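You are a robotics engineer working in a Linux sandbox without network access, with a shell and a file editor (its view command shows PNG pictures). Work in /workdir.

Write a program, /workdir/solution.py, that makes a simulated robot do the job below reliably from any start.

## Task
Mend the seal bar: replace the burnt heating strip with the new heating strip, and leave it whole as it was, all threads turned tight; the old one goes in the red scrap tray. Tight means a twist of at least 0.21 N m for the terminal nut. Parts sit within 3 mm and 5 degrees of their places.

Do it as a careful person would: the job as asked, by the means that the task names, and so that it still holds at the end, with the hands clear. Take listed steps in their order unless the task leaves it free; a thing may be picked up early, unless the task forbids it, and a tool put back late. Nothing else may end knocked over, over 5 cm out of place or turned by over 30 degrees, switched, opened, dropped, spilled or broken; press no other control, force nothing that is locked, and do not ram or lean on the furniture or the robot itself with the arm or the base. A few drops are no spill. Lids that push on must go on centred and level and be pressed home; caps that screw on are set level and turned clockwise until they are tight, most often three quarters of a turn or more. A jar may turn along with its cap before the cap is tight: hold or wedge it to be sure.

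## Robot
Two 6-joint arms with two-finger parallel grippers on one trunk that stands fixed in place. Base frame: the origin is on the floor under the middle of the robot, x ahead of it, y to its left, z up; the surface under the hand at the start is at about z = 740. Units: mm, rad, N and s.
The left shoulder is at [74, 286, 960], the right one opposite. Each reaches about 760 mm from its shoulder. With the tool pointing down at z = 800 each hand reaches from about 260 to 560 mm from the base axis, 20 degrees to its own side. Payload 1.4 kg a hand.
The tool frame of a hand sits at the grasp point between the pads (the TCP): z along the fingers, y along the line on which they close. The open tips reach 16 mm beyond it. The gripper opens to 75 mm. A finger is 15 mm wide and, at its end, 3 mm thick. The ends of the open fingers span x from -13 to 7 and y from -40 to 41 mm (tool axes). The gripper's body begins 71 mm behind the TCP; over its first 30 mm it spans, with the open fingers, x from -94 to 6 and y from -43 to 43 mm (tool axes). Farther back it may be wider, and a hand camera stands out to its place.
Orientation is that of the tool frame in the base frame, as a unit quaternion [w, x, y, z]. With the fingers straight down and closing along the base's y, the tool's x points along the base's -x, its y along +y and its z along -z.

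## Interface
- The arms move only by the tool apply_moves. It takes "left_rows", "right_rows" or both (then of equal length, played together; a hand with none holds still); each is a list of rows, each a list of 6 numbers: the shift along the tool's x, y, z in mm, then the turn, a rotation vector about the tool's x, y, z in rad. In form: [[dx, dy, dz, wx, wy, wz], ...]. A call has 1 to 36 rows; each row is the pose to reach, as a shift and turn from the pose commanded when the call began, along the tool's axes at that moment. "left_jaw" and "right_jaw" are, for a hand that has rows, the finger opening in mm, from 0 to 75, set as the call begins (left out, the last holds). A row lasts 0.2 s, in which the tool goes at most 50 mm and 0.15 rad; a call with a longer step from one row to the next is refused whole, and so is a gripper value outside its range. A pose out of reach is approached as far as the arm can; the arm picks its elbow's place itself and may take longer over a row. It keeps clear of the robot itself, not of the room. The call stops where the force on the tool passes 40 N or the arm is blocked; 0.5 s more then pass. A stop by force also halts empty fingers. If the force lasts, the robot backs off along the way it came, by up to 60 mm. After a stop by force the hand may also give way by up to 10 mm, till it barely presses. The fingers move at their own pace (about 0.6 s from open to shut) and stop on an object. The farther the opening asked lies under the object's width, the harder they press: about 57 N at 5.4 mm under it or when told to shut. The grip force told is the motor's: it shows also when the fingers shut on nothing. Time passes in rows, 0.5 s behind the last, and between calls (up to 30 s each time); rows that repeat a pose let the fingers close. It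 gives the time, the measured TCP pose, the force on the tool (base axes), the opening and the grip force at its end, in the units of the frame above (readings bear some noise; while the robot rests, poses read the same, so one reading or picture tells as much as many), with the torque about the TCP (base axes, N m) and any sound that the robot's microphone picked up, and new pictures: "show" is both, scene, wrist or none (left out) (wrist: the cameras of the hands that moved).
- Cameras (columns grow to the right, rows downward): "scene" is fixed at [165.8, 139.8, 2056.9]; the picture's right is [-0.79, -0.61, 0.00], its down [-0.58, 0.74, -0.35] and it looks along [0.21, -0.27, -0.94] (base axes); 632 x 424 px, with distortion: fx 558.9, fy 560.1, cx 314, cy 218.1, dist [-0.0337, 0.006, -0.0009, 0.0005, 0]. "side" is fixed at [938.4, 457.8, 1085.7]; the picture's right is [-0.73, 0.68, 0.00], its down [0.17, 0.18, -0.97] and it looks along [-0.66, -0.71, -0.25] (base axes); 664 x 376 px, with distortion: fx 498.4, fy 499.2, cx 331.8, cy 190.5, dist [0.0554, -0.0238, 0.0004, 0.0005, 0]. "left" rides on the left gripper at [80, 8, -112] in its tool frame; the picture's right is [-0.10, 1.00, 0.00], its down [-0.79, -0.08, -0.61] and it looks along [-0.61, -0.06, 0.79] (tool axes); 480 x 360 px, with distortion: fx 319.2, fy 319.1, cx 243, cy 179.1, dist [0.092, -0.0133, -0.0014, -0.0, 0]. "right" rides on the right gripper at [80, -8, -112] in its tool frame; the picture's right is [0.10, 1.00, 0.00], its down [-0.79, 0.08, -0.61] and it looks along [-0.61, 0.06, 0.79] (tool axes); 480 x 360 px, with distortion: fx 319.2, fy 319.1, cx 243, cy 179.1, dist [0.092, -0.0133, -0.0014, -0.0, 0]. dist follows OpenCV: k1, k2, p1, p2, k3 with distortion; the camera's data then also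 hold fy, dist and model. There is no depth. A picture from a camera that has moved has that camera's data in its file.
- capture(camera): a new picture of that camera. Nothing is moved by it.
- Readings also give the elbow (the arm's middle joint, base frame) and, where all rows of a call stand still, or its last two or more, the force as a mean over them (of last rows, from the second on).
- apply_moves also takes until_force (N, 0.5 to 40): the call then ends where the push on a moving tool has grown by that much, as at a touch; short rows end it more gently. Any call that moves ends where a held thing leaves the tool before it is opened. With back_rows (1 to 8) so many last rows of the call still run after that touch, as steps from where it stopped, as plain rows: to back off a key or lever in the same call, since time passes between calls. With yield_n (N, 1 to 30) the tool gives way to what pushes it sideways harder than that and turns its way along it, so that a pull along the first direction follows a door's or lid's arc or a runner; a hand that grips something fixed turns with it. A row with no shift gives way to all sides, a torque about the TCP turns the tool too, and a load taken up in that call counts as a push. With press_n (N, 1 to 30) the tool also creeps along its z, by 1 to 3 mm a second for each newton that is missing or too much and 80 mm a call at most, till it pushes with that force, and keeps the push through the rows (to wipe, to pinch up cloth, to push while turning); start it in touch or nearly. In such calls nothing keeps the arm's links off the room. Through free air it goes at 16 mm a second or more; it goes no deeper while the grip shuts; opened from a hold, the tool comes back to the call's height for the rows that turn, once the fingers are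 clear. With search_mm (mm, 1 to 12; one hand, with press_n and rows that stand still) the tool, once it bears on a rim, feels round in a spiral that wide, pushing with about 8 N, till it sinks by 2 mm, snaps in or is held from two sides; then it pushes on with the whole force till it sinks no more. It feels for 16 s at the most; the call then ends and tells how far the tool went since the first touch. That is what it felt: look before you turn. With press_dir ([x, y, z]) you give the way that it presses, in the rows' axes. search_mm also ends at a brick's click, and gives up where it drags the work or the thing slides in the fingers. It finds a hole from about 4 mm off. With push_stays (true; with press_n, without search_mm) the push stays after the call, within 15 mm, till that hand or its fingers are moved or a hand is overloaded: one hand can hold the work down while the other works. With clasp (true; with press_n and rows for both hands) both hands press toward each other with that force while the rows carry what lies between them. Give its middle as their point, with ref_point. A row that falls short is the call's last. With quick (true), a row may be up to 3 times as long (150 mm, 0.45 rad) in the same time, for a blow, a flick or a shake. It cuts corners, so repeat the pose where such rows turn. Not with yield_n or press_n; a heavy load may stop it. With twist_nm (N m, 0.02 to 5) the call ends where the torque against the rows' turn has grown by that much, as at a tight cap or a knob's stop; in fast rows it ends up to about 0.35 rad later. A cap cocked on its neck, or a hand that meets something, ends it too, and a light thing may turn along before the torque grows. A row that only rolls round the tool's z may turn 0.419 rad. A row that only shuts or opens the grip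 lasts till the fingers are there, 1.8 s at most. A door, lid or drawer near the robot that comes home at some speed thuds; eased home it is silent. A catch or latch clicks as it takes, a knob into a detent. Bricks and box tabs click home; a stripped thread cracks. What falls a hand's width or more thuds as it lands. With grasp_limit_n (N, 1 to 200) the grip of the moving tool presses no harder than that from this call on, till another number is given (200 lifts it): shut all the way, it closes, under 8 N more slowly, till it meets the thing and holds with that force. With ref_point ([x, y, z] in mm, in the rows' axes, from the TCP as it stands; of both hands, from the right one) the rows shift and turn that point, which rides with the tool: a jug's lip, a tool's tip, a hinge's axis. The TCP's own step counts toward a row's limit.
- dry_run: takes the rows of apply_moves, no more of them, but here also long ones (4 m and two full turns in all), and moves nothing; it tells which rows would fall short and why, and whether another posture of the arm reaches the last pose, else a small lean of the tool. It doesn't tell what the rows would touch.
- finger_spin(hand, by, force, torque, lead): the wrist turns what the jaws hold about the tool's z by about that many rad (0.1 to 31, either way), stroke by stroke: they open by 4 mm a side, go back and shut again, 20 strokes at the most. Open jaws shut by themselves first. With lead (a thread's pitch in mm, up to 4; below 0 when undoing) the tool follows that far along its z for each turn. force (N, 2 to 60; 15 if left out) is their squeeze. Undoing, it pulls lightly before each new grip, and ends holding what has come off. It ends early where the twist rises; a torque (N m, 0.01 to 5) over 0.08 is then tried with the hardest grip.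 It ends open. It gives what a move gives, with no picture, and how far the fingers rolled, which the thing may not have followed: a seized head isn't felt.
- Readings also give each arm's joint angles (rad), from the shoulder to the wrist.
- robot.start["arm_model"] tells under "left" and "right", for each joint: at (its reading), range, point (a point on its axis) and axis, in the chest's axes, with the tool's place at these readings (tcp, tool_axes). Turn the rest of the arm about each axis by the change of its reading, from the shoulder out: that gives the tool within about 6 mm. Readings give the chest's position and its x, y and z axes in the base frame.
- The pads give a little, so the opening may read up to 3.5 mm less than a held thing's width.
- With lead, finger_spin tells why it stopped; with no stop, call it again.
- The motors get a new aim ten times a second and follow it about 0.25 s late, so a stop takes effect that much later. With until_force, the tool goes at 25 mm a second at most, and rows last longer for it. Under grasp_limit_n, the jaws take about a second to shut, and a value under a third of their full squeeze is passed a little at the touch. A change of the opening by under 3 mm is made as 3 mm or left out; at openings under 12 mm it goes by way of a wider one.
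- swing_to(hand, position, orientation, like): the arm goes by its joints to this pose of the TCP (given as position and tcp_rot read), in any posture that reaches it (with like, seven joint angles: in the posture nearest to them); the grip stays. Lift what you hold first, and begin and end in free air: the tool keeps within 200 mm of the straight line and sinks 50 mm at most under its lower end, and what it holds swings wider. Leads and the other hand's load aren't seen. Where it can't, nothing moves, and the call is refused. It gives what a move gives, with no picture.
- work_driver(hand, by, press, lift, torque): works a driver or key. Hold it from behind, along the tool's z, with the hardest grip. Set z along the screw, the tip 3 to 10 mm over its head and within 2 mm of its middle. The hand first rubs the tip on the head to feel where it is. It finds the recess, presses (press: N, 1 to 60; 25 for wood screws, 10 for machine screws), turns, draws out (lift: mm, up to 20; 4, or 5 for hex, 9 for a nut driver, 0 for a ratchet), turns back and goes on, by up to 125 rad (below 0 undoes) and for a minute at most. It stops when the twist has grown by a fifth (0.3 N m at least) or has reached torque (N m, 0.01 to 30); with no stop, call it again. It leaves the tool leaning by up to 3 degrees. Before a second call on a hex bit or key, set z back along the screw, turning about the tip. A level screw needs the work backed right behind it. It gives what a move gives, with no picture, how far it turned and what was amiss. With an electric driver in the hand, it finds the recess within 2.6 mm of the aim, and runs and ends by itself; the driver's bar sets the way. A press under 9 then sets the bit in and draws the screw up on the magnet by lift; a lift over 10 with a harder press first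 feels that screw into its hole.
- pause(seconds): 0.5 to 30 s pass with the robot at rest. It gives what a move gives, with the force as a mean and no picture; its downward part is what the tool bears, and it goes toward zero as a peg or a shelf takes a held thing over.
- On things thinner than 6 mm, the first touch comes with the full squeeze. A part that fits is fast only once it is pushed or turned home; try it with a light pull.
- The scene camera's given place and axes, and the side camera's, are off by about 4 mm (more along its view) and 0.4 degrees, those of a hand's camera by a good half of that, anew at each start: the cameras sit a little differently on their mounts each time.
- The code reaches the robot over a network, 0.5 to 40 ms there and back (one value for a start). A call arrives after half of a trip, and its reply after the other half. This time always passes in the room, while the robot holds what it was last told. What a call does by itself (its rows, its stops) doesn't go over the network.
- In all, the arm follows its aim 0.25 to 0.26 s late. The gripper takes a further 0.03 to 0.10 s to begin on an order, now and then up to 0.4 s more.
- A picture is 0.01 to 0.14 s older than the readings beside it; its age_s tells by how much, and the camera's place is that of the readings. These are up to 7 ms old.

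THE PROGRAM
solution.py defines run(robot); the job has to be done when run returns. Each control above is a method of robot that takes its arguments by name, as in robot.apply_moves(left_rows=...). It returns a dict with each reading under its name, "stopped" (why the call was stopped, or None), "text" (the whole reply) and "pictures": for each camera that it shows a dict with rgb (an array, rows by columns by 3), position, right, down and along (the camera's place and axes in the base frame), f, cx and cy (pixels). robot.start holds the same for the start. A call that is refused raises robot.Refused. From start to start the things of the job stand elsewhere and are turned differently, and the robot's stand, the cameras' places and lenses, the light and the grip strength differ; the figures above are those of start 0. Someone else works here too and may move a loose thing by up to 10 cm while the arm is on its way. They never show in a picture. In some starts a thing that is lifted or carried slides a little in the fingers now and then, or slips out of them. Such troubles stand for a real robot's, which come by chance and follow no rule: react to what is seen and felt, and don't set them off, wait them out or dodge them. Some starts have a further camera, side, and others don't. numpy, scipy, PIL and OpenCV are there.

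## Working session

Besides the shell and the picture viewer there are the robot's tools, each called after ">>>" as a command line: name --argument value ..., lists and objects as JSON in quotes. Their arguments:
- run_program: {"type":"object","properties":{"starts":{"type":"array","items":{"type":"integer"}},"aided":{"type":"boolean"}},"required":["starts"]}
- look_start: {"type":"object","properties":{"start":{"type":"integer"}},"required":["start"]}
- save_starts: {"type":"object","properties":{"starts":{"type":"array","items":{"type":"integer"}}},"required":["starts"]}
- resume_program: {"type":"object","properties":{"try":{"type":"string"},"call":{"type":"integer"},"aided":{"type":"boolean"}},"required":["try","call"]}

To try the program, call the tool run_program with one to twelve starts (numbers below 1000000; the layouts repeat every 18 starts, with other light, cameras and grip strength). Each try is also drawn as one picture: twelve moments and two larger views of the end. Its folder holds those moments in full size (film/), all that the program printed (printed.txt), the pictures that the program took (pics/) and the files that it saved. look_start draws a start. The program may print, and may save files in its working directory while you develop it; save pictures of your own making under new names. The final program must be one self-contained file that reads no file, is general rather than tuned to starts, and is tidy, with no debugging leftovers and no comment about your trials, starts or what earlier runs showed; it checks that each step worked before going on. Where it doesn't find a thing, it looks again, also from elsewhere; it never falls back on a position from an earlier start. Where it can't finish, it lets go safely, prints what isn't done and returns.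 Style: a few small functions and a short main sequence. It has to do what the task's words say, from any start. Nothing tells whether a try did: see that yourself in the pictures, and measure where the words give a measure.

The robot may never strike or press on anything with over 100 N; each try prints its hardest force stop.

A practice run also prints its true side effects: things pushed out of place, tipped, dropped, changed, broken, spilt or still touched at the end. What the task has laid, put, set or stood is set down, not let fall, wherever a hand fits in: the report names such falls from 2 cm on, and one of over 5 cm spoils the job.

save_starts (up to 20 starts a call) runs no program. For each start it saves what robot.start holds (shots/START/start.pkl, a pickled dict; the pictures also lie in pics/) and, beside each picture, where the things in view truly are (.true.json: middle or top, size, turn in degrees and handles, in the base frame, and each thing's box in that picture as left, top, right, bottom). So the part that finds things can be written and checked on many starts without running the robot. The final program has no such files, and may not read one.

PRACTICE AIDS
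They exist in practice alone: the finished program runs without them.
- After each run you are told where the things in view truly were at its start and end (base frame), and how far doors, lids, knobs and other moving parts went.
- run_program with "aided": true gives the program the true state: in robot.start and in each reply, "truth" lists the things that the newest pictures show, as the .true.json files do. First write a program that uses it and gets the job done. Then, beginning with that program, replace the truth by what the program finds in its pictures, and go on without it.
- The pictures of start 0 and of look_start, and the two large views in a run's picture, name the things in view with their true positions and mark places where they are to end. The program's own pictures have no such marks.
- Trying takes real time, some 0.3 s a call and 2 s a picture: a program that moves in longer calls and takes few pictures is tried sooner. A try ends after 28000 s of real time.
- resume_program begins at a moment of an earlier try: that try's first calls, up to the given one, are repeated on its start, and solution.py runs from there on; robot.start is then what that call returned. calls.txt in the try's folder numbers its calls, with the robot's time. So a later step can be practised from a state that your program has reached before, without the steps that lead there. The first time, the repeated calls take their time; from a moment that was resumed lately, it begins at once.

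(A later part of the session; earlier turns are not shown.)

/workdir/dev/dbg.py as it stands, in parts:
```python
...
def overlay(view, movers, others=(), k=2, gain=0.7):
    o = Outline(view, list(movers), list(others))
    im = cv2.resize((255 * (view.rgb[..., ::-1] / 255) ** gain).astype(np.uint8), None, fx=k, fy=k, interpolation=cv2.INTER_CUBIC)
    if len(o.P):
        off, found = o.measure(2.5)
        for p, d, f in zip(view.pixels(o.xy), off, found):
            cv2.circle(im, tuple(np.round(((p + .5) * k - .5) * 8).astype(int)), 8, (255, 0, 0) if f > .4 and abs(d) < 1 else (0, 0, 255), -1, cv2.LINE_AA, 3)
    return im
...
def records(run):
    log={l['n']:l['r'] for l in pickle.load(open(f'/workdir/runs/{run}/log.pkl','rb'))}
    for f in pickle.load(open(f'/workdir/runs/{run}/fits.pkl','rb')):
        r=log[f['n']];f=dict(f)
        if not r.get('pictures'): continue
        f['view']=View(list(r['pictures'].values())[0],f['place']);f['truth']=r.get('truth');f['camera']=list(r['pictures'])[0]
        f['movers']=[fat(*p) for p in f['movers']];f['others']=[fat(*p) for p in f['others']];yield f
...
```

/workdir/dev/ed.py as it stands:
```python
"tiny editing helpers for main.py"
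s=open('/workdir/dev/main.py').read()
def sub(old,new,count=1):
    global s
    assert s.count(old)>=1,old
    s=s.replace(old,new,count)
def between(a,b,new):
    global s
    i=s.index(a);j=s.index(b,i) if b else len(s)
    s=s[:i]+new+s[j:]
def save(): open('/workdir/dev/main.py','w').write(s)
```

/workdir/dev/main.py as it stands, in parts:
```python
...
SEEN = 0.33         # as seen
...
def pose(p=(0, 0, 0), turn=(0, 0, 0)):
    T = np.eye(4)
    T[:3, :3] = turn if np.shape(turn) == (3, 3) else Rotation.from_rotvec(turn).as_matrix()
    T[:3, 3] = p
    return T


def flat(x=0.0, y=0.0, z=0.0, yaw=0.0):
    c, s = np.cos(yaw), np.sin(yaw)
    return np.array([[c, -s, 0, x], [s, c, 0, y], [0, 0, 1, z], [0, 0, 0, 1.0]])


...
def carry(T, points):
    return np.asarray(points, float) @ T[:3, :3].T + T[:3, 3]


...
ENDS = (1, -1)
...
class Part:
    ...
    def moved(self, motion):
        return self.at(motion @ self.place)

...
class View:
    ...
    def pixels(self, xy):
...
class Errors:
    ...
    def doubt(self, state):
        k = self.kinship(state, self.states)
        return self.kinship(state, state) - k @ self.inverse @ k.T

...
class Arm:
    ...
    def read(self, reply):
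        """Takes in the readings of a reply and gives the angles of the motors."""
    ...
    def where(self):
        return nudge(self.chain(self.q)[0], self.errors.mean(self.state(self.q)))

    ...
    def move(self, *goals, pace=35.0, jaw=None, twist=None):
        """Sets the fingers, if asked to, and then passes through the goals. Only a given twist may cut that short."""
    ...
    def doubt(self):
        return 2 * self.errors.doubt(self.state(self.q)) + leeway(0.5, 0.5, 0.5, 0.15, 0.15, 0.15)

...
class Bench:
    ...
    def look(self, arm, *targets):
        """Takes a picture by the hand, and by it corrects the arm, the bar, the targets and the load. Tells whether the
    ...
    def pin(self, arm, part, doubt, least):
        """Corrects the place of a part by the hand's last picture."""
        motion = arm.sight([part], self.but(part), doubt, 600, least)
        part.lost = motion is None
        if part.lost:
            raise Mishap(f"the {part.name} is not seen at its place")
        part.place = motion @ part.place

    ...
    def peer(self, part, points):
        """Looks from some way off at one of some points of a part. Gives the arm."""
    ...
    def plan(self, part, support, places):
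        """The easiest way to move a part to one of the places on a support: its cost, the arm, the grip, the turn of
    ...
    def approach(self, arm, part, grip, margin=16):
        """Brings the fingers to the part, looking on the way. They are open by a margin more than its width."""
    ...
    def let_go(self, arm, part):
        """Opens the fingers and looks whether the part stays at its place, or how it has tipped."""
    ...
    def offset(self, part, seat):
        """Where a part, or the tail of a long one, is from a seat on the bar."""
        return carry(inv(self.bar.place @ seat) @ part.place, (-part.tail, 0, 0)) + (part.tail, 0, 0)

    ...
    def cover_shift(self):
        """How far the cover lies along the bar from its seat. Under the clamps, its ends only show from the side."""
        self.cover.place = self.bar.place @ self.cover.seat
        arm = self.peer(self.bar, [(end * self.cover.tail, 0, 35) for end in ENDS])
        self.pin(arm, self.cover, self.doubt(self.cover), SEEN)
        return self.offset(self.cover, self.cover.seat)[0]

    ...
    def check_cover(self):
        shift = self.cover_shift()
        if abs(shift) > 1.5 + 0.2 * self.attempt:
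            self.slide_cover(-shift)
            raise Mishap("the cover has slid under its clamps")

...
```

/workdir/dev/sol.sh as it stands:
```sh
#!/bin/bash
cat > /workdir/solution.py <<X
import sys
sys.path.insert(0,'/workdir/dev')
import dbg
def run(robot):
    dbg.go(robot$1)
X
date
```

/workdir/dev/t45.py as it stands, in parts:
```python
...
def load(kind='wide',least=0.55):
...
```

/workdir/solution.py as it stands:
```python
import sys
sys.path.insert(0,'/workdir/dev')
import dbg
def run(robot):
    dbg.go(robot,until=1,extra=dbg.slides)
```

>>> run_program --starts '[3996,3997,3998,3999,4001,4002,4006,4008]' --aided true

```text
start 3996: the program ran to its end; ended at 122 s after 66 calls; force stops 0; side effects: none; picture: runs/076_start3996/film.png
truly, at the start (base frame, mm): new heating strip middle [526.0, -239.0, 756.0], turned -132.0 degrees; non-stick cover middle [439.0, -206.0, 775.0], turned -135.0 degrees; end clamp middle [546.0, -99.0, 787.0], turned -135.0 degrees; end clamp middle [333.0, -312.0, 787.0], turned 45.0 degrees; terminal nut middle [551.0, -94.0, 802.0], turned -135.0 degrees; terminal nut middle [327.0, -318.0, 802.0], turned -135.0 degrees; scrap top [377.0, -72.0, 744.0], turned -139.0 degrees; seal bar middle [439.0, -206.0, 775.0], turned -135.0 degrees; red scrap tray middle [377.0, -72.0, 752.0], turned -139.0 degrees; strip rest middle [544.0, -256.0, 747.0], turned -132.0 degrees; figure six type block middle [81.0, -503.0, 761.0], turned -135.0 degrees; figure eight type block middle [128.0, -549.0, 761.0], turned -135.0 degrees; leaflet middle [582.0, -495.0, 873.0], turned -142.0 degrees; figure seven type block middle [175.0, -596.0, 761.0], turned -135.0 degrees; type tray middle [87.0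, -544.0, 746.0], turned -135.0 degrees; slash type block middle [46.0, -538.0, 761.0], turned -135.0 degrees
truly, at the end (base frame, mm): new heating strip middle [526.0, -239.0, 756.0], turned -132.0 degrees; non-stick cover middle [441.0, -205.0, 775.0], turned -135.0 degrees; end clamp middle [545.0, -99.0, 787.0], turned -135.0 degrees; end clamp middle [332.0, -312.0, 787.0], turned 45.0 degrees; terminal nut middle [551.0, -94.0, 802.0], turned -135.0 degrees; terminal nut middle [327.0, -317.0, 802.0], turned -135.0 degrees; burnt heating strip middle [439.0, -206.0, 778.0], turned -135.0 degrees; scrap top [377.0, -72.0, 744.0], turned -139.0 degrees; seal bar middle [439.0, -206.0, 775.0], turned -135.0 degrees; red scrap tray middle [377.0, -72.0, 752.0], turned -139.0 degrees; strip rest middle [544.0, -256.0, 747.0], turned -132.0 degrees; figure six type block middle [81.0, -503.0, 761.0], turned -135.0 degrees; figure eight type block middle [128.0, -549.0, 761.0], turned -135.0 degrees; type tray middle [87.0, -544.0, 746.0], turned -135.0 degrees; figure seven type block middle [175.0, -596.0, 761.0], turned -135.0 degrees; slash type block middle [46.0, -538.0, 761.0], turned -135.0 degrees

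start 3997: the program ran to its end; ended at 124 s after 66 calls; force stops 0; side effects: none; picture: runs/076_start3997/film.png
truly, at the start (base frame, mm): new heating strip middle [451.0, -179.0, 756.0], turned -130.0 degrees; non-stick cover middle [439.0, -64.0, 775.0], turned -135.0 degrees; end clamp middle [546.0, 42.0, 787.0], turned -135.0 degrees; end clamp middle [333.0, -171.0, 787.0], turned 45.0 degrees; terminal nut middle [551.0, 47.0, 802.0], turned -135.0 degrees; terminal nut middle [327.0, -176.0, 802.0], turned -135.0 degrees; burnt heating strip middle [439.0, -64.0, 778.0], turned -135.0 degrees; scrap top [342.0, 28.0, 744.0], turned -135.0 degrees; red scrap tray middle [342.0, 28.0, 752.0], turned -135.0 degrees; seal bar middle [439.0, -64.0, 775.0], turned -135.0 degrees; strip rest middle [470.0, -195.0, 747.0], turned -130.0 degrees; figure seven type block middle [175.0, -455.0, 761.0], turned -135.0 degrees; leaflet middle [641.0, -307.0, 873.0], turned -131.0 degrees; type tray middle [87.0, -402.0, 746.0], turned -135.0 degrees; figure four type block middle [139.0, -490.0, 761.0], turned -135.0 degrees
truly, at the end (base frame, mm): new heating strip middle [451.0, -179.0, 756.0], turned -130.0 degrees; non-stick cover middle [440.0, -64.0, 775.0], turned -135.0 degrees; end clamp middle [546.0, 42.0, 787.0], turned -135.0 degrees; end clamp middle [333.0, -171.0, 787.0], turned 45.0 degrees; terminal nut middle [551.0, 47.0, 802.0], turned -135.0 degrees; terminal nut middle [327.0, -176.0, 802.0], turned -135.0 degrees; burnt heating strip middle [439.0, -64.0, 778.0], turned -135.0 degrees; scrap top [342.0, 28.0, 744.0], turned -135.0 degrees; red scrap tray middle [342.0, 28.0, 752.0], turned -135.0 degrees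; seal bar middle [439.0, -64.0, 775.0], turned -135.0 degrees; strip rest middle [470.0, -195.0, 747.0], turned -130.0 degrees; figure eight type block middle [128.0, -408.0, 761.0], turned -135.0 degrees; type tray middle [87.0, -402.0, 746.0], turned -135.0 degrees; figure seven type block middle [175.0, -455.0, 761.0], turned -135.0 degrees; leaflet middle [641.0, -307.0, 873.0], turned -131.0 degrees; figure four type block middle [139.0, -490.0, 761.0], turned -135.0 degrees

start 3998: the program ran to its end; ended at 118 s after 66 calls; force stops 0; side effects: none; picture: runs/076_start3998/film.png
truly, at the start (base frame, mm): new heating strip middle [434.0, -194.0, 756.0], turned -136.0 degrees; non-stick cover middle [368.0, -135.0, 775.0], turned -135.0 degrees; end clamp middle [475.0, -29.0, 787.0], turned -135.0 degrees; end clamp middle [262.0, -242.0, 787.0], turned 45.0 degrees; terminal nut middle [480.0, -23.0, 802.0], turned -135.0 degrees; terminal nut middle [257.0, -247.0, 802.0], turned -135.0 degrees; burnt heating strip middle [368.0, -135.0, 778.0], turned -135.0 degrees; scrap top [300.0, -38.0, 744.0], turned -140.0 degrees; seal bar middle [368.0, -135.0, 775.0], turned -135.0 degrees; strip rest middle [452.0, -212.0, 747.0], turned -136.0 degrees; red scrap tray middle [300.0, -38.0, 752.0], turned -140.0 degrees; leaflet middle [638.0, -306.0, 873.0], turned -145.0 degrees; figure eight type block middle [57.0, -479.0, 761.0], turned -135.0 degrees; figure seven type block middle [104.0, -525.0, 761.0], turned -135.0 degrees
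truly, at the end (base frame, mm): new heating strip middle [434.0, -194.0, 756.0], turned -136.0 degrees; non-stick cover middle [369.0, -135.0, 775.0], turned -135.0 degrees; end clamp middle [475.0, -29.0, 787.0], turned -135.0 degrees; end clamp middle [262.0, -242.0, 787.0], turned 45.0 degrees; terminal nut middle [480.0, -23.0, 802.0], turned -135.0 degrees; terminal nut middle [257.0, -247.0, 802.0], turned -135.0 degrees; burnt heating strip middle [368.0, -135.0, 778.0], turned -135.0 degrees; scrap top [300.0, -38.0, 744.0], turned -140.0 degrees; red scrap tray middle [300.0, -38.0, 752.0], turned -140.0 degrees; seal bar middle [368.0, -135.0, 775.0], turned -135.0 degrees; strip rest middle [452.0, -212.0, 747.0], turned -136.0 degrees; leaflet middle [638.0, -306.0, 873.0], turned -145.0 degrees

start 3999: the program ran to its end; ended at 123 s after 66 calls; force stops 0; side effects: none; picture: runs/076_start3999/film.png
truly, at the start (base frame, mm): new heating strip middle [423.0, -275.0, 756.0], turned -139.0 degrees; non-stick cover middle [368.0, -206.0, 775.0], turned -135.0 degrees; end clamp middle [475.0, -99.0, 787.0], turned -135.0 degrees; end clamp middle [262.0, -312.0, 787.0], turned 45.0 degrees; terminal nut middle [480.0, -94.0, 802.0], turned -135.0 degrees; terminal nut middle [257.0, -318.0, 802.0], turned -135.0 degrees; burnt heating strip middle [368.0, -206.0, 778.0], turned -135.0 degrees; scrap top [294.0, -117.0, 744.0], turned -142.0 degrees; seal bar middle [368.0, -206.0, 775.0], turned -135.0 degrees; red scrap tray middle [294.0, -117.0, 752.0], turned -142.0 degrees; strip rest middle [440.0, -294.0, 747.0], turned -139.0 degrees; leaflet middle [584.0, -421.0, 873.0], turned -137.0 degrees
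truly, at the end (base frame, mm): new heating strip middle [423.0, -275.0, 756.0], turned -139.0 degrees; non-stick cover middle [368.0, -206.0, 775.0], turned -135.0 degrees; end clamp middle [475.0, -99.0, 787.0], turned -135.0 degrees; end clamp middle [262.0, -312.0, 787.0], turned 45.0 degrees; terminal nut middle [480.0, -94.0, 802.0], turned -135.0 degrees; terminal nut middle [257.0, -318.0, 802.0], turned -135.0 degrees; burnt heating strip middle [368.0, -206.0, 778.0], turned -135.0 degrees; scrap top [294.0, -117.0, 744.0], turned -142.0 degrees; red scrap tray middle [294.0, -117.0, 752.0], turned -142.0 degrees; seal bar middle [368.0, -206.0, 775.0], turned -135.0 degrees; strip rest middle [440.0, -294.0, 747.0], turned -139.0 degrees; leaflet middle [584.0, -421.0, 873.0], turned -137.0 degrees

start 4001: the program ran to its end; ended at 121 s after 66 calls; force stops 0; side effects: none; picture: runs/076_start4001/film.png
truly, at the start (base frame, mm): new heating strip middle [436.0, 104.0, 756.0], turned -92.0 degrees; non-stick cover middle [356.0, 115.0, 775.0], turned -90.0 degrees; end clamp middle [356.0, 265.0, 787.0], turned -90.0 degrees; end clamp middle [356.0, -35.0, 787.0], turned 90.0 degrees; terminal nut middle [356.0, 273.0, 802.0], turned -90.0 degrees; terminal nut middle [356.0, -43.0, 802.0], turned -90.0 degrees; scrap top [238.0, -4.0, 744.0], turned -79.0 degrees; slash type block middle [313.0, -398.0, 761.0], turned -90.0 degrees; figure six type block middle [313.0, -348.0, 761.0], turned -90.0 degrees; slash type block middle [247.0, -398.0, 761.0], turned -90.0 degrees; dash type block middle [247.0, -348.0, 761.0], turned -90.0 degrees; figure two type block middle [379.0, -398.0, 761.0], turned -90.0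 degrees; figure eight type block middle [379.0, -348.0, 761.0], turned -90.0 degrees; type tray middle [346.0, -373.0, 746.0], turned -90.0 degrees; figure four type block middle [445.0, -398.0, 761.0], turned -90.0 degrees; figure seven type block middle [445.0, -348.0, 761.0], turned -90.0 degrees
truly, at the end (base frame, mm): new heating strip middle [436.0, 104.0, 756.0], turned -92.0 degrees; non-stick cover middle [356.0, 116.0, 775.0], turned -90.0 degrees; end clamp middle [356.0, 265.0, 787.0], turned -90.0 degrees; end clamp middle [355.0, -36.0, 787.0], turned 90.0 degrees; terminal nut middle [356.0, 273.0, 802.0], turned -90.0 degrees; terminal nut middle [355.0, -43.0, 802.0], turned -90.0 degrees; burnt heating strip middle [356.0, 115.0, 778.0], turned -90.0 degrees; scrap top [238.0, -4.0, 744.0], turned -79.0 degrees; red scrap tray middle [238.0, -4.0, 752.0], turned -79.0 degrees; seal bar middle [356.0, 115.0, 775.0], turned -90.0 degrees; strip rest middle [461.0, 104.0, 747.0], turned -92.0 degrees; figure six type block middle [313.0, -348.0, 761.0], turned -90.0 degrees; dash type block middle [247.0, -348.0, 761.0], turned -90.0 degrees; figure eight type block middle [379.0, -348.0, 761.0], turned -90.0 degrees; type tray middle [346.0, -373.0, 746.0], turned -90.0 degrees; figure seven type block middle [445.0, -348.0, 761.0], turned -90.0 degrees

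start 4002: the program ran to its end; ended at 121 s after 66 calls; force stops 0; side effects: none; picture: runs/076_start4002/film.png
truly, at the start (base frame, mm): new heating strip middle [537.0, -245.0, 756.0], turned -132.0 degrees; non-stick cover middle [510.0, -135.0, 775.0], turned -135.0 degrees; end clamp middle [616.0, -29.0, 787.0], turned -135.0 degrees; end clamp middle [403.0, -242.0, 787.0], turned 45.0 degrees; terminal nut middle [622.0, -23.0, 802.0], turned -135.0 degrees; terminal nut middle [398.0, -247.0, 802.0], turned -135.0 degrees; scrap top [457.0, 7.0, 744.0], turned -137.0 degrees; seal bar middle [510.0, -135.0, 775.0], turned -135.0 degrees; strip rest middle [556.0, -261.0, 747.0], turned -132.0 degrees; red scrap tray middle [457.0, 7.0, 752.0], turned -137.0 degrees; figure six type block middle [152.0, -432.0, 761.0], turned -135.0 degrees; dash type block middle [105.0, -385.0, 761.0], turned -135.0 degrees; figure eight type block middle [199.0, -479.0, 761.0], turned -135.0 degrees; type tray middle [158.0, -473.0, 746.0], turned -135.0 degrees; figure seven type block middle [245.0, -525.0, 761.0], turned -135.0 degrees; slash type block middle [117.0, -467.0, 761.0], turned -135.0 degrees
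truly, at the end (base frame, mm): new heating strip middle [537.0, -245.0, 756.0], turned -132.0 degrees; non-stick cover middle [509.0, -136.0, 775.0], turned -135.0 degrees; end clamp middle [616.0, -29.0, 787.0], turned -135.0 degrees; end clamp middle [403.0, -241.0, 787.0], turned 45.0 degrees; terminal nut middle [621.0, -23.0, 802.0], turned -135.0 degrees; terminal nut middle [398.0, -246.0, 802.0], turned -135.0 degrees; burnt heating strip middle [510.0, -135.0, 778.0], turned -135.0 degrees; scrap top [457.0, 7.0, 744.0], turned -137.0 degrees; seal bar middle [510.0, -135.0, 775.0], turned -135.0 degrees; strip rest middle [556.0, -261.0, 747.0], turned -132.0 degrees; red scrap tray middle [457.0, 7.0, 752.0], turned -137.0 degrees; figure six type block middle [152.0, -432.0, 761.0], turned -135.0 degrees; dash type block middle [105.0, -385.0, 761.0], turned -135.0 degrees; figure eight type block middle [199.0, -479.0, 761.0], turned -135.0 degrees; type tray middle [158.0, -473.0, 746.0], turned -135.0 degrees; figure seven type block middle [245.0, -525.0, 761.0], turned -135.0 degrees

start 4006: the program ran to its end; ended at 130 s after 68 calls; force stops 0; side effects: none; picture: runs/076_start4006/film.png
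truly, at the start (base frame, mm): new heating strip middle [484.0, 61.0, 756.0], turned -90.0 degrees; non-stick cover middle [406.0, -35.0, 775.0], turned -90.0 degrees; end clamp middle [406.0, 115.0, 787.0], turned -90.0 degrees; end clamp middle [406.0, -185.0, 787.0], turned 90.0 degrees; terminal nut middle [406.0, 123.0, 802.0], turned -90.0 degrees; terminal nut middle [406.0, -193.0, 802.0], turned -90.0 degrees; scrap top [296.0, -76.0, 744.0], turned -90.0 degrees; dash type block middle [297.0, -498.0, 761.0], turned -90.0 degrees; figure six type block middle [363.0, -498.0, 761.0], turned -90.0 degrees; slash type block middle [297.0, -548.0, 761.0], turned -90.0 degrees; slash type block middle [363.0, -548.0, 761.0], turned -90.0 degrees; figure eight type block middle [429.0, -498.0, 761.0], turned -90.0 degrees; type tray middle [396.0, -523.0, 746.0], turned -90.0 degrees; frame nut middle [266.0, -635.0, 748.0], turned 90.0 degrees; figure seven type block middle [495.0, -498.0, 761.0], turned -90.0 degrees; seal bar middle [406.0, -35.0, 775.0], turned -90.0 degrees
truly, at the end (base frame, mm): new heating strip middle [484.0, 61.0, 756.0], turned -90.0 degrees; non-stick cover middle [406.0, -36.0, 775.0], turned -90.0 degrees; end clamp middle [406.0, 116.0, 787.0], turned -90.0 degrees; end clamp middle [406.0, -185.0, 787.0], turned 90.0 degrees; terminal nut middle [406.0, 123.0, 802.0], turned -90.0 degrees; terminal nut middle [406.0, -193.0, 802.0], turned -90.0 degrees; burnt heating strip middle [406.0, -35.0, 778.0], turned -90.0 degrees; scrap top [296.0, -76.0, 744.0], turned -90.0 degrees; seal bar middle [406.0, -35.0, 775.0], turned -90.0 degrees; red scrap tray middle [296.0, -76.0, 752.0], turned -90.0 degrees; strip rest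 middle [509.0, 61.0, 747.0], turned -90.0 degrees; dash type block middle [297.0, -498.0, 761.0], turned -90.0 degrees; slash type block middle [297.0, -548.0, 761.0], turned -90.0 degrees; frame nut middle [266.0, -635.0, 748.0], turned 90.0 degrees; figure six type block middle [363.0, -498.0, 761.0], turned -90.0 degrees; slash type block middle [363.0, -548.0, 761.0], turned -90.0 degrees

start 4008: the program ran to its end; ended at 112 s after 63 calls; force stops 0; side effects: none; picture: runs/076_start4008/film.png
truly, at the start (base frame, mm): new heating strip middle [603.0, 47.0, 756.0], turned -78.0 degrees; non-stick cover middle [506.0, -35.0, 775.0], turned -90.0 degrees; end clamp middle [506.0, 115.0, 787.0], turned -90.0 degrees; end clamp middle [506.0, -185.0, 787.0], turned 90.0 degrees; terminal nut middle [506.0, 123.0, 802.0], turned -90.0 degrees; terminal nut middle [506.0, -193.0, 802.0], turned -90.0 degrees; scrap top [370.0, -81.0, 744.0], turned -90.0 degrees; dash type block middle [397.0, -498.0, 761.0], turned -90.0 degrees; slash type block middle [397.0, -548.0, 761.0], turned -90.0 degrees; figure six type block middle [463.0, -498.0, 761.0], turned -90.0 degrees; slash type block middle [463.0, -548.0, 761.0], turned -90.0 degrees; frame nut middle [366.0, -635.0, 748.0], turned 90.0 degrees; type tray middle [496.0, -523.0, 746.0], turned -90.0 degrees; figure eight type block middle [529.0, -498.0, 761.0], turned -90.0 degrees; figure two type block middle [529.0, -548.0, 761.0], turned -90.0 degrees; vacuum packer lid middle [25.0, 775.0, 1170.0], turned to 55.0 degrees (shut 0.0, open 55.0)
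truly, at the end (base frame, mm): new heating strip middle [603.0, 47.0, 756.0], turned -78.0 degrees; non-stick cover middle [506.0, -35.0, 775.0], turned -90.0 degrees; end clamp middle [506.0, 115.0, 787.0], turned -90.0 degrees; end clamp middle [506.0, -186.0, 787.0], turned 90.0 degrees; terminal nut middle [506.0, 123.0, 802.0], turned -90.0 degrees; terminal nut middle [506.0, -193.0, 802.0], turned -90.0 degrees; burnt heating strip middle [506.0, -35.0, 778.0], turned -90.0 degrees; scrap top [370.0, -81.0, 744.0], turned -90.0 degrees; red scrap tray middle [370.0, -81.0, 752.0], turned -90.0 degrees; seal bar middle [506.0, -35.0, 775.0], turned -90.0 degrees; dash type block middle [397.0, -498.0, 761.0], turned -90.0 degrees; figure six type block middle [463.0, -498.0, 761.0], turned -90.0 degrees; figure eight type block middle [529.0, -498.0, 761.0], turned -90.0 degrees; strip rest middle [628.0, 52.0, 747.0], turned -78.0 degrees; type tray middle [496.0, -523.0, 746.0], turned -90.0 degrees; figure seven type block middle [595.0, -498.0, 761.0], turned -90.0 degrees
truly, parts that move: vacuum packer lid turns from 0 (shut) to 55 (open) degrees: 55 at the start, 55 to 55 on the way, 55 at the end
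```

```bash
cd /workdir && for d in runs/076_*; do echo $d; grep -h "SHIFT\|MISHAP\|Error" $d/dbg.txt; done | cut -c1-120; cat > dev/t104.py <<'E'
import sys,re,glob,pickle,cv2,numpy as np
sys.path.insert(0,'/workdir/dev')
from dbg import *
rows=[]
for d in sorted(glob.glob('/workdir/runs/%s_*'%sys.argv[1])):
    ns=[int(x) for x in re.findall(r'SHIFT (\d+)',open(d+'/dbg.txt').read())];row=[]
    for f in records(d[14:]):
        if f['n'] in ns and f['movers'][0].name=='cover' and len(f['movers'])==1:
            v=f['view'];P=f['movers'][0].moved(f['result'][0]);im=overlay(v,[P],f['others'],4)
            e=min((carry(P.place,(s*144,0,8)) for s in ENDS),key=lambda p:norm(p-v.place[:3,3]));c=carry(inv(v.place),e);px=(v.pixels((c[:2]/c[2])[None])[0]*4).astype(int)
            row.append(im[px[1]-70:px[1]+90,px[0]-130:px[0]+130])
    rows.append(np.hstack((row+[np.zeros_like(row[0])]*5)[:5]))
cv2.imwrite('/workdir/view/a.jpg',np.vstack(rows))
E
python dev/t104.py 076
```

```text
runs/076_start3996
  SHIFT 14 0.3 true [0. 0. 0.] left cam [133.5 204.8 177.8]
  SHIFT 30 1.6 true [2.1 0.7 0. ] right cam [-176.6  199.4  175.9]
  SHIFT 42 0.7 true [ 1.4 -0.   0. ] right cam [-175.8  201.3  176.2]
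  SHIFT 54 -1.2 true [-0.7 -0.7  0. ] right cam [-176.6  203.3  176.6]
  SHIFT 66 1.6 true [ 2.1 -0.7  0. ] right cam [-176.9  200.2  176. ]
runs/076_start3997
  SHIFT 14 -0.4 true [0. 0. 0.] left cam [-83.5 201.6 177.6]
  SHIFT 30 1.5 true [ 2.1 -0.7 -0. ] right cam [-157.8  209.3  176.4]
  SHIFT 42 1.0 true [ 1.4 -0.  -0. ] right cam [-156.6  209.7  177.1]
  SHIFT 54 -2.2 true [-2.1  0.7  0. ] right cam [-157.   209.8  177.3]
  SHIFT 66 0.8 true [ 0.7 -0.7  0. ] right cam [-157.6  210.4  176.4]
runs/076_start3998
  SHIFT 14 0.4 true [0. 0. 0.] left cam [130.1 205.4 178.4]
  SHIFT 30 1.8 true [ 2.1 -0.7  0. ] right cam [ 99.5 202.4 179.2]
  SHIFT 42 1.4 true [ 1.4 -0.  -0. ] right cam [100.  202.9 178.6]
  SHIFT 54 -1.8 true [-1.4 -1.4  0. ] right cam [100.7 201.7 178.2]
  SHIFT 66 -0.4 true [ 0.7 -0.7  0. ] right cam [100.3 203.  179.9]
runs/076_start3999
  SHIFT 14 0.5 true [0. 0. 0.] left cam [148.5 206.8 173.6]
  SHIFT 30 2.2 true [ 2.1 -0.7 -0. ] right cam [128.4 209.5 182. ]
  SHIFT 42 0.9 true [ 0.7 -0.7 -0. ] right cam [129.5 203.1 178.7]
  SHIFT 54 -1.8 true [-1.4 -0.  -0. ] right cam [129.2 205.2 179.3]
  SHIFT 66 0.3 true [0. 0. 0.] right cam [131.2 207.2 180.2]
runs/076_start4001
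  SHIFT 14 -0.2 true [0. 0. 0.] left cam [-180.  -172.8  204.2]
  SHIFT 30 2.4 true [2. 0. 0.] right cam [ 171.7 -176.5  204.5]
  SHIFT 42 1.4 true [1. 0. 0.] right cam [ 170.6 -175.7  204.5]
  SHIFT 54 -0.8 true [-1. -1. -0.] right cam [ 169.6 -176.3  202.6]
  SHIFT 66 -0.5 true [-1. -0. -0.] right cam [ 172.1 -176.5  203.4]
runs/076_start4002
  SHIFT 14 -0.4 true [0. 0. 0.] left cam [-92.1 202.6 182.5]
  SHIFT 30 3.5 true [ 1.4 -0.  -0. ] right cam [-227.3  189.7  177.5]
  SHIFT 42 -0.6 true [-2.1  0.7  0. ] right cam [-228.1  189.5  179.9]
  SHIFT 54 -0.6 true [-2.1  0.7  0. ] right cam [-227.6  190.3  178.7]
  SHIFT 66 0.4 true [-1.4  0.   0. ] right cam [-227.9  189.3  179.3]
runs/076_start4006
  SHIFT 14 -0.5 true [0. 0. 0.] left cam [-130.2 -202.9  178.2]
  SHIFT 26 1.3 true [ 2. -0. -0.] left cam [-131.6 -204.9  180. ]
  SHIFT 38 0.8 true [ 1. -0. -0.] left cam [-132.8 -204.7  179. ]
  SHIFT 54 -0.9 true [-1.  0.  0.] right cam [ 216.8 -189.5  177.4]
  SHIFT 68 -0.1 true [ 1. -0. -0.] left cam [-130.6 -205.7  179.8]
runs/076_start4008
  SHIFT 14 0.6 true [0. 0. 0.] right cam [ 207.4 -193.5  176.1]
  SHIFT 26 0.4 true [1. 0. 0.] right cam [ 209.8 -194.   177.7]
  SHIFT 38 -0.0 true [0. 0. 0.] right cam [ 208.7 -195.6  177.5]
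  SHIFT 50 -0.0 true [0. 0. 0.] right cam [ 209.2 -195.1  178.3]
  SHIFT 63 0.0 true [0. 0. 0.] right cam [ 209.  -195.5  177.9]
```

View /workdir/view/a.jpg

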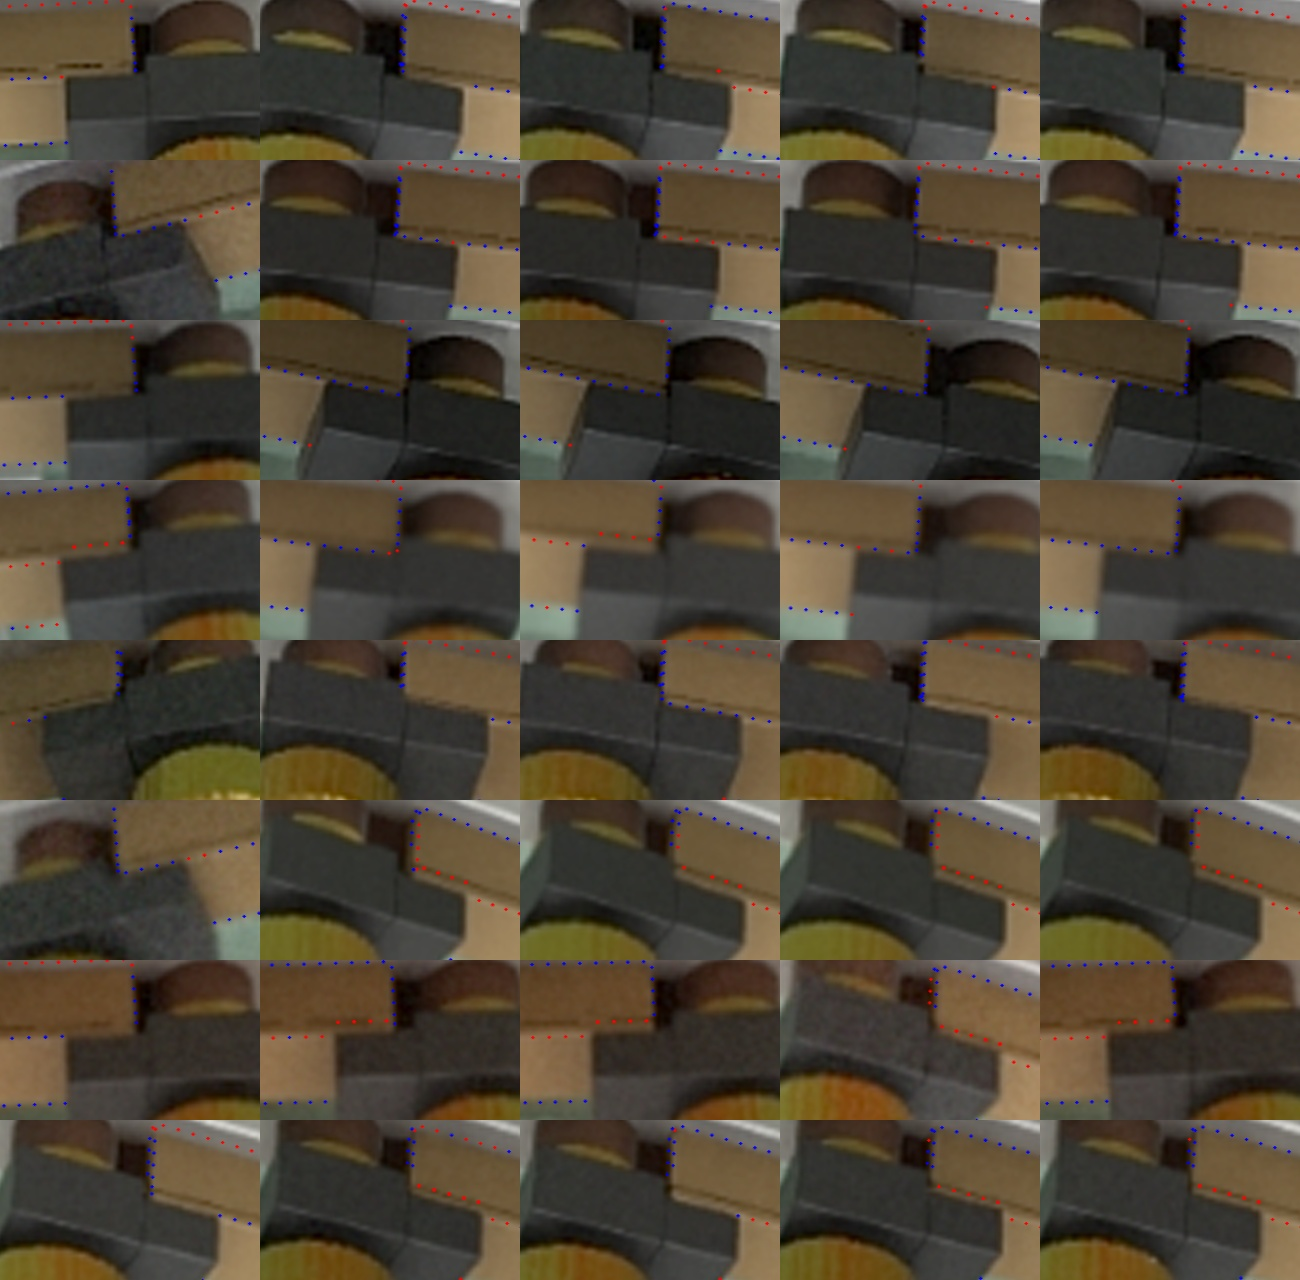

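```bash
cd /workdir && cat > dev/t105.py <<'E'
"slides of the cover: reading of the arm and true shift, call by call"
import sys,glob,pickle,numpy as np
for d in sorted(glob.glob('/workdir/runs/%s_*'%sys.argv[1])):
    log=pickle.load(open(d+'/log.pkl','rb'));print(d[14:])
    def tr(l,n): return next((np.array(t['centre']) for t in l['r']['truth'] if t['name'][:3]==n),np.full(3,np.nan))
    y=np.radians([t['yaw'] for t in log[0]['r']['truth'] if t['name'][:3]=='non'][0]+180);ax=np.array([np.cos(y),np.sin(y),0])
    for i,l in enumerate(log[1:],1):
        for s in 'left','right':
            if l['kw'].get(s+'_jaw')==0 and np.linalg.norm(l['r'][s+'_position']-tr(l,'non'))<130 and l['n']>int(sys.argv[2]):
                j=next(k for k in range(i+1,len(log)) if log[k]['kw'].get(s+'_jaw'))
                P=np.array(log[i-1]['r'][s+'_position'])
                print('  ',l['n'],s[0],' | '.join('arm %.1f cov %.1f bar %.1f'%((m['r'][s+'_position']-P)@ax,(tr(m,'non')-tr(log[i-2],'non'))@ax,(tr(m,'sea')-tr(log[i-2],'sea'))@ax) for m in log[i:j+1]))
E
python dev/t105.py 076 0
```

```text
076_start3996
   24 r arm 2.5 cov 2.1 bar 0.0 | arm 2.5 cov 2.1 bar 0.0 | arm 2.4 cov 2.1 bar 0.0
   36 r arm -0.8 cov -0.7 bar 0.0 | arm -1.6 cov -0.7 bar 0.0 | arm -0.8 cov -0.7 bar 0.0
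   48 r arm -1.6 cov -2.1 bar 0.0 | arm -1.8 cov -2.1 bar 0.0 | arm -1.8 cov -2.1 bar 0.0
   60 r arm 2.1 cov 2.1 bar 0.0 | arm 2.8 cov 2.8 bar 0.0 | arm 2.9 cov 2.8 bar 0.0
076_start3997
   24 r arm 2.3 cov 1.4 bar 0.0 | arm 2.3 cov 1.4 bar 0.0 | arm 3.5 cov 2.1 bar 0.0
   36 r arm -0.6 cov -0.7 bar 0.0 | arm -0.6 cov -0.7 bar 0.0 | arm 0.3 cov -0.7 bar 0.0
   48 r arm -2.9 cov -3.5 bar 0.0 | arm -3.0 cov -3.5 bar 0.0 | arm -2.4 cov -3.5 bar 0.0
   60 r arm 3.0 cov 2.8 bar 0.0 | arm 2.9 cov 2.8 bar 0.0 | arm 4.0 cov 2.8 bar 0.0
076_start3998
   24 r arm 2.1 cov 2.1 bar 0.0 | arm 2.1 cov 2.1 bar 0.0 | arm 2.9 cov 2.1 bar 0.0
   36 r arm -1.1 cov -0.7 bar 0.0 | arm -1.1 cov -0.7 bar 0.0 | arm -1.1 cov -0.7 bar 0.0
   48 r arm -3.9 cov -2.8 bar 0.0 | arm -3.8 cov -2.8 bar 0.0 | arm -3.3 cov -2.8 bar 0.0
   60 r arm 2.0 cov 2.1 bar 0.0 | arm 2.0 cov 2.1 bar 0.0 | arm 1.3 cov 2.1 bar 0.0
076_start3999
   24 r arm 2.0 cov 2.1 bar 0.0 | arm 2.0 cov 2.1 bar 0.0 | arm 2.6 cov 2.1 bar 0.0
   36 r arm -2.2 cov -1.4 bar 0.0 | arm -2.2 cov -1.4 bar 0.0 | arm -3.1 cov -1.4 bar 0.0
   48 r arm -2.5 cov -2.1 bar 0.0 | arm -2.5 cov -2.1 bar 0.0 | arm -2.2 cov -2.1 bar 0.0
   60 r arm 1.8 cov 1.4 bar 0.0 | arm 1.9 cov 1.4 bar 0.0 | arm 2.6 cov 1.4 bar 0.0
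076_start4001
   24 r arm -3.3 cov -2.0 bar 0.0 | arm -3.7 cov -2.0 bar 0.0 | arm -4.6 cov -2.0 bar 0.0
   36 r arm 2.0 cov 1.0 bar 0.0 | arm 2.1 cov 1.0 bar 0.0 | arm 2.7 cov 1.0 bar 0.0
   48 r arm 1.8 cov 2.0 bar 0.0 | arm 1.8 cov 2.0 bar 0.0 | arm 2.7 cov 2.0 bar 0.0
   60 r arm -0.5 cov 0.0 bar 0.0 | arm -0.3 cov 0.0 bar 0.0 | arm -0.8 cov 0.0 bar 0.0
076_start4002
   24 r arm 1.9 cov 1.4 bar 0.0 | arm 1.9 cov 1.4 bar 0.0 | arm 2.8 cov 1.4 bar 0.0
   36 r arm -4.9 cov -3.5 bar 0.0 | arm -5.0 cov -3.5 bar 0.0 | arm -4.2 cov -3.5 bar 0.0
   48 r arm -0.5 cov 0.0 bar 0.0 | arm -0.5 cov 0.0 bar 0.0 | arm -2.0 cov 0.0 bar 0.0
   60 r arm 1.4 cov 0.7 bar 0.0 | arm 1.4 cov 0.7 bar 0.0 | arm 1.4 cov 0.7 bar 0.0
076_start4006
   20 l arm -3.8 cov -2.0 bar 0.0 | arm -3.9 cov -2.0 bar 0.0 | arm -5.1 cov -2.0 bar 0.0
   32 l arm 0.3 cov 1.0 bar 0.0 | arm 0.4 cov 1.0 bar 0.0 | arm 1.8 cov 1.0 bar 0.0
   48 r arm 2.6 cov 2.0 bar 0.0 | arm 2.1 cov 2.0 bar 0.0 | arm 1.8 cov 2.0 bar 0.0
   62 l arm -0.3 cov -1.0 bar 0.0 | arm -0.5 cov -2.0 bar 0.0 | arm -0.8 cov -2.0 bar 0.0
076_start4008
   20 r arm -3.1 cov -0.0 bar 0.0 | arm -3.1 cov -0.0 bar 0.0 | arm -6.0 cov -1.0 bar 0.0
   32 r arm -0.0 cov 1.0 bar 0.0 | arm 0.1 cov 1.0 bar 0.0 | arm 0.4 cov 1.0 bar 0.0
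   44 r arm 2.7 cov -0.0 bar 0.0 | arm 2.7 cov -0.0 bar 0.0 | arm 4.2 cov 0.0 bar 0.0
   57 r arm -0.3 cov 0.0 bar 0.0 | arm -0.4 cov 0.0 bar 0.0 | arm -2.3 cov 0.0 bar 0.0
```

```bash
cd /workdir/dev && cat > e1.py <<'E'
from ed import *
between('    def cover_shift(self):','    def check_cover(self):','''    def cover_shift(self):
        """How far the cover lies along the bar from its seat. Under the clamps, its ends only show from the side."""
        self.cover.place = self.bar.place @ self.cover.seat
        arm = self.peer(self.bar, [(end * 0.8 * self.cover.tail, 0, 35) for end in ENDS])
        self.pin(arm, self.cover, self.doubt(self.cover), SEEN)
        return self.offset(self.cover, self.cover.seat)[0]

    def slide_cover(self, by):
        """Takes the cover beside a clamp and slides it along the bar till the hand is seen to have gone so far."""
        def along():
            self.look(arm)
            return (inv(self.bar.place) @ arm.where())[0, 3]

        _, arm, grip, turn, _ = self.plan(self.cover, self.bar, [self.cover.seat @ turn for turn in self.cover.turns])
        self.approach(arm, self.cover, turn @ flat(17) @ grip)
        arm.move(jaw=0)
        end, goal = along() + by, arm.where()
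        for _ in range(4):
            goal = pose(by * self.bar.place[:3, 0]) @ goal
            arm.move(goal)
            by = end - along()
            if abs(by) < 0.6:
                break
        self.let_go(arm, self.cover)

''')
save()
E
python e1.py; grep -A14 "SHIFT 14" ../runs/076_start4008/dbg.txt | cut -c1-200; sed -n 458,498p main.py; ./sol.sh ",until=1,extra=dbg.slides"
```

```text
  SHIFT 14 0.6 true [0. 0. 0.] right cam [ 207.4 -193.5  176.1]
  plan 0.1s cost 6.0 right lean 12 grip [-123.     0.    18.4] to [500.1 -31.8 767. ] 89
  look 16  | jig 0.77/0.81 arm(1.8 -3.3 3.0|1.0 0.1 0.1) | seal bar 0.68 -0.1 -0.6 0.0 -0.1° | cover 0.89 0.5 0.2 0.0 0.2°
  look 18  | jig 0.79/0.78 arm(1.0 -2.4 -0.2|0.0 0.2 -0.2) | seal bar 0.73 -0.2 -0.5 0.0 -0.0° | cover 0.93 0.3 -0.2 0.0 -0.2°
    move 19 r (-1.0 1.2 -0.2|0.2 0.3 0.0) F [-0.9 -0.8  1.1] M 0.04 jaw 38.1
  look 23  | jig 0.73/0.73/0.80 arm(-0.1 0.4 -0.7|0.0 0.0 -0.0) | seal bar 0.74 -0.2 -0.7 0.0 -0.0° | cover 0.91 0.2 -0.1 0.0 0.3°
  look 26  | jig 0.67/0.67/0.75 arm(-0.3 -0.4 -0.3|0.0 0.1 -0.0) | seal bar 0.69 -0.6 -0.6 0.0 0.1°
  pin 26  | cover 0.73 2.0 -0.4 0.0 0.0° [502.1 -32.4 767. ] yaw -91 z-axis [  0   0 100]   [('non-stick', [506.0, -36.0, 775.0], -90.0, 0)]
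    at [ 0.4  1.9 -0. ] [144.4   2.2  -0. ]
  SHIFT 26 0.4 true [1. 0. 0.] right cam [ 209.8 -194.   177.7]
  plan 0.2s cost 6.0 right lean 12 grip [-123.     0.    18.4] to [500. -32. 767.] 89
  look 28  | jig 0.74/0.73/0.83 arm(-0.3 0.6 0.0|-0.0 -0.0 -0.0) | seal bar 0.72 -0.3 -0.8 0.0 0.1° | cover 0.89 -1.4 -0.0 0.0 0.1°
  look 30  | jig 0.80/0.79 arm(0.2 -0.1 -0.1|0.0 0.0 0.0) | seal bar 0.72 -0.0 -0.7 0.0 -0.0° | cover 0.93 0.1 -0.1 0.0 -0.0°
    move 31 r (-0.6 0.2 -1.1|-0.0 -0.0 -0.1) F [-0.5  0.6  0.7] M 0.03 jaw 37.7
  look 35  | jig 0.64/0.65/0.79 arm(0.1 -0.2 -0.6|-0.0 0.1 0.0) | seal bar 0.75 -0.3 -0.7 0.0 -0.0° | cover 0.90 -0.5 -0.0 0.0 -0.4°
class Errors:
    """Learns from sightings how far a hand truly is from where it is read. It is a Gaussian process over the offsets
    of the joints, their sag under the hand's weight, an offset of the whole stand and one of the tool. The joints'
    offsets also change with the posture and partly with each move."""
    FIXED = np.r_[np.radians([0.6, 0.6, 0.6, 2.5, 1.5, 3.3]), np.radians([0, 0.15, 0.15, 0.7, 0.5, 0.5]),
                  10, 10, 3, np.radians([0.6, 0.6, 0.3]), 2, 2, 2.5, np.radians([0.25, 0.25, 0.25])] ** 2
    BY_POSTURE = np.r_[np.radians([0.13, 0.15, 0.08, 0.12, 0.2, 0.2]), np.zeros(18)] ** 2
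    PASSING = np.r_[np.radians([0.13, 0.07, 0.04, 0.06, 0.06, 0.06]), np.zeros(18)] ** 2

    def __init__(self):
        self.states, self.errors, self.noises = [np.zeros((0, 6)), np.zeros(0), np.zeros((0, 6, 24))], [], []
        self.inverse, self.weights = np.zeros((0, 0)), np.zeros(0)

    def kinship(self, a, b):
        apart = ((a[0][:, None] - b[0]) ** 2).sum(2)[..., None]
        fresh = 0.7 ** np.abs(a[1][:, None] - b[1])[..., None]
        shared = self.FIXED + self.BY_POSTURE * np.exp(-apart) + self.PASSING * np.exp(-10 * apart) * fresh
        blocks = (a[2][:, None] * shared[:, :, None]) @ b[2].transpose(0, 2, 1)
        return blocks.transpose(0, 2, 1, 3).reshape(6 * len(a[0]), 6 * len(b[0]))

    def mean(self, state):
        return self.kinship(state, self.states) @ self.weights

    def doubt(self, state):
        k = self.kinship(state, self.states)
        return self.kinship(state, state) - k @ self.inverse @ k.T

    def learn(self, state, error, noise):
        self.states = [np.concatenate(pair)[-120:] for pair in zip(self.states, state)]
        self.errors, self.noises = [*self.errors, error][-120:], [*self.noises, noise][-120:]
        self.inverse = inv(self.kinship(self.states, self.states) + block_diag(*self.noises))
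        self.weights = self.inverse @ np.concatenate(self.errors)


class Arm:
    """One arm. Its goals are true poses of the tool; it allows for the errors of its readings and for friction."""
    JOINTS = [0, 1, 3, 4, 5, 6]
    PLAY = 0.003       # backlash of the first joint
    STRETCHED = 0.3    # the least bend of the elbow
    HULL = [(97, 0, -111), (55, 0, -70), (6, 50, -70), (6, -50, -70), (-94, 35, -56), (-94, -35, -56), (0, 0, -260)]

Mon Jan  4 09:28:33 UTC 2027
```

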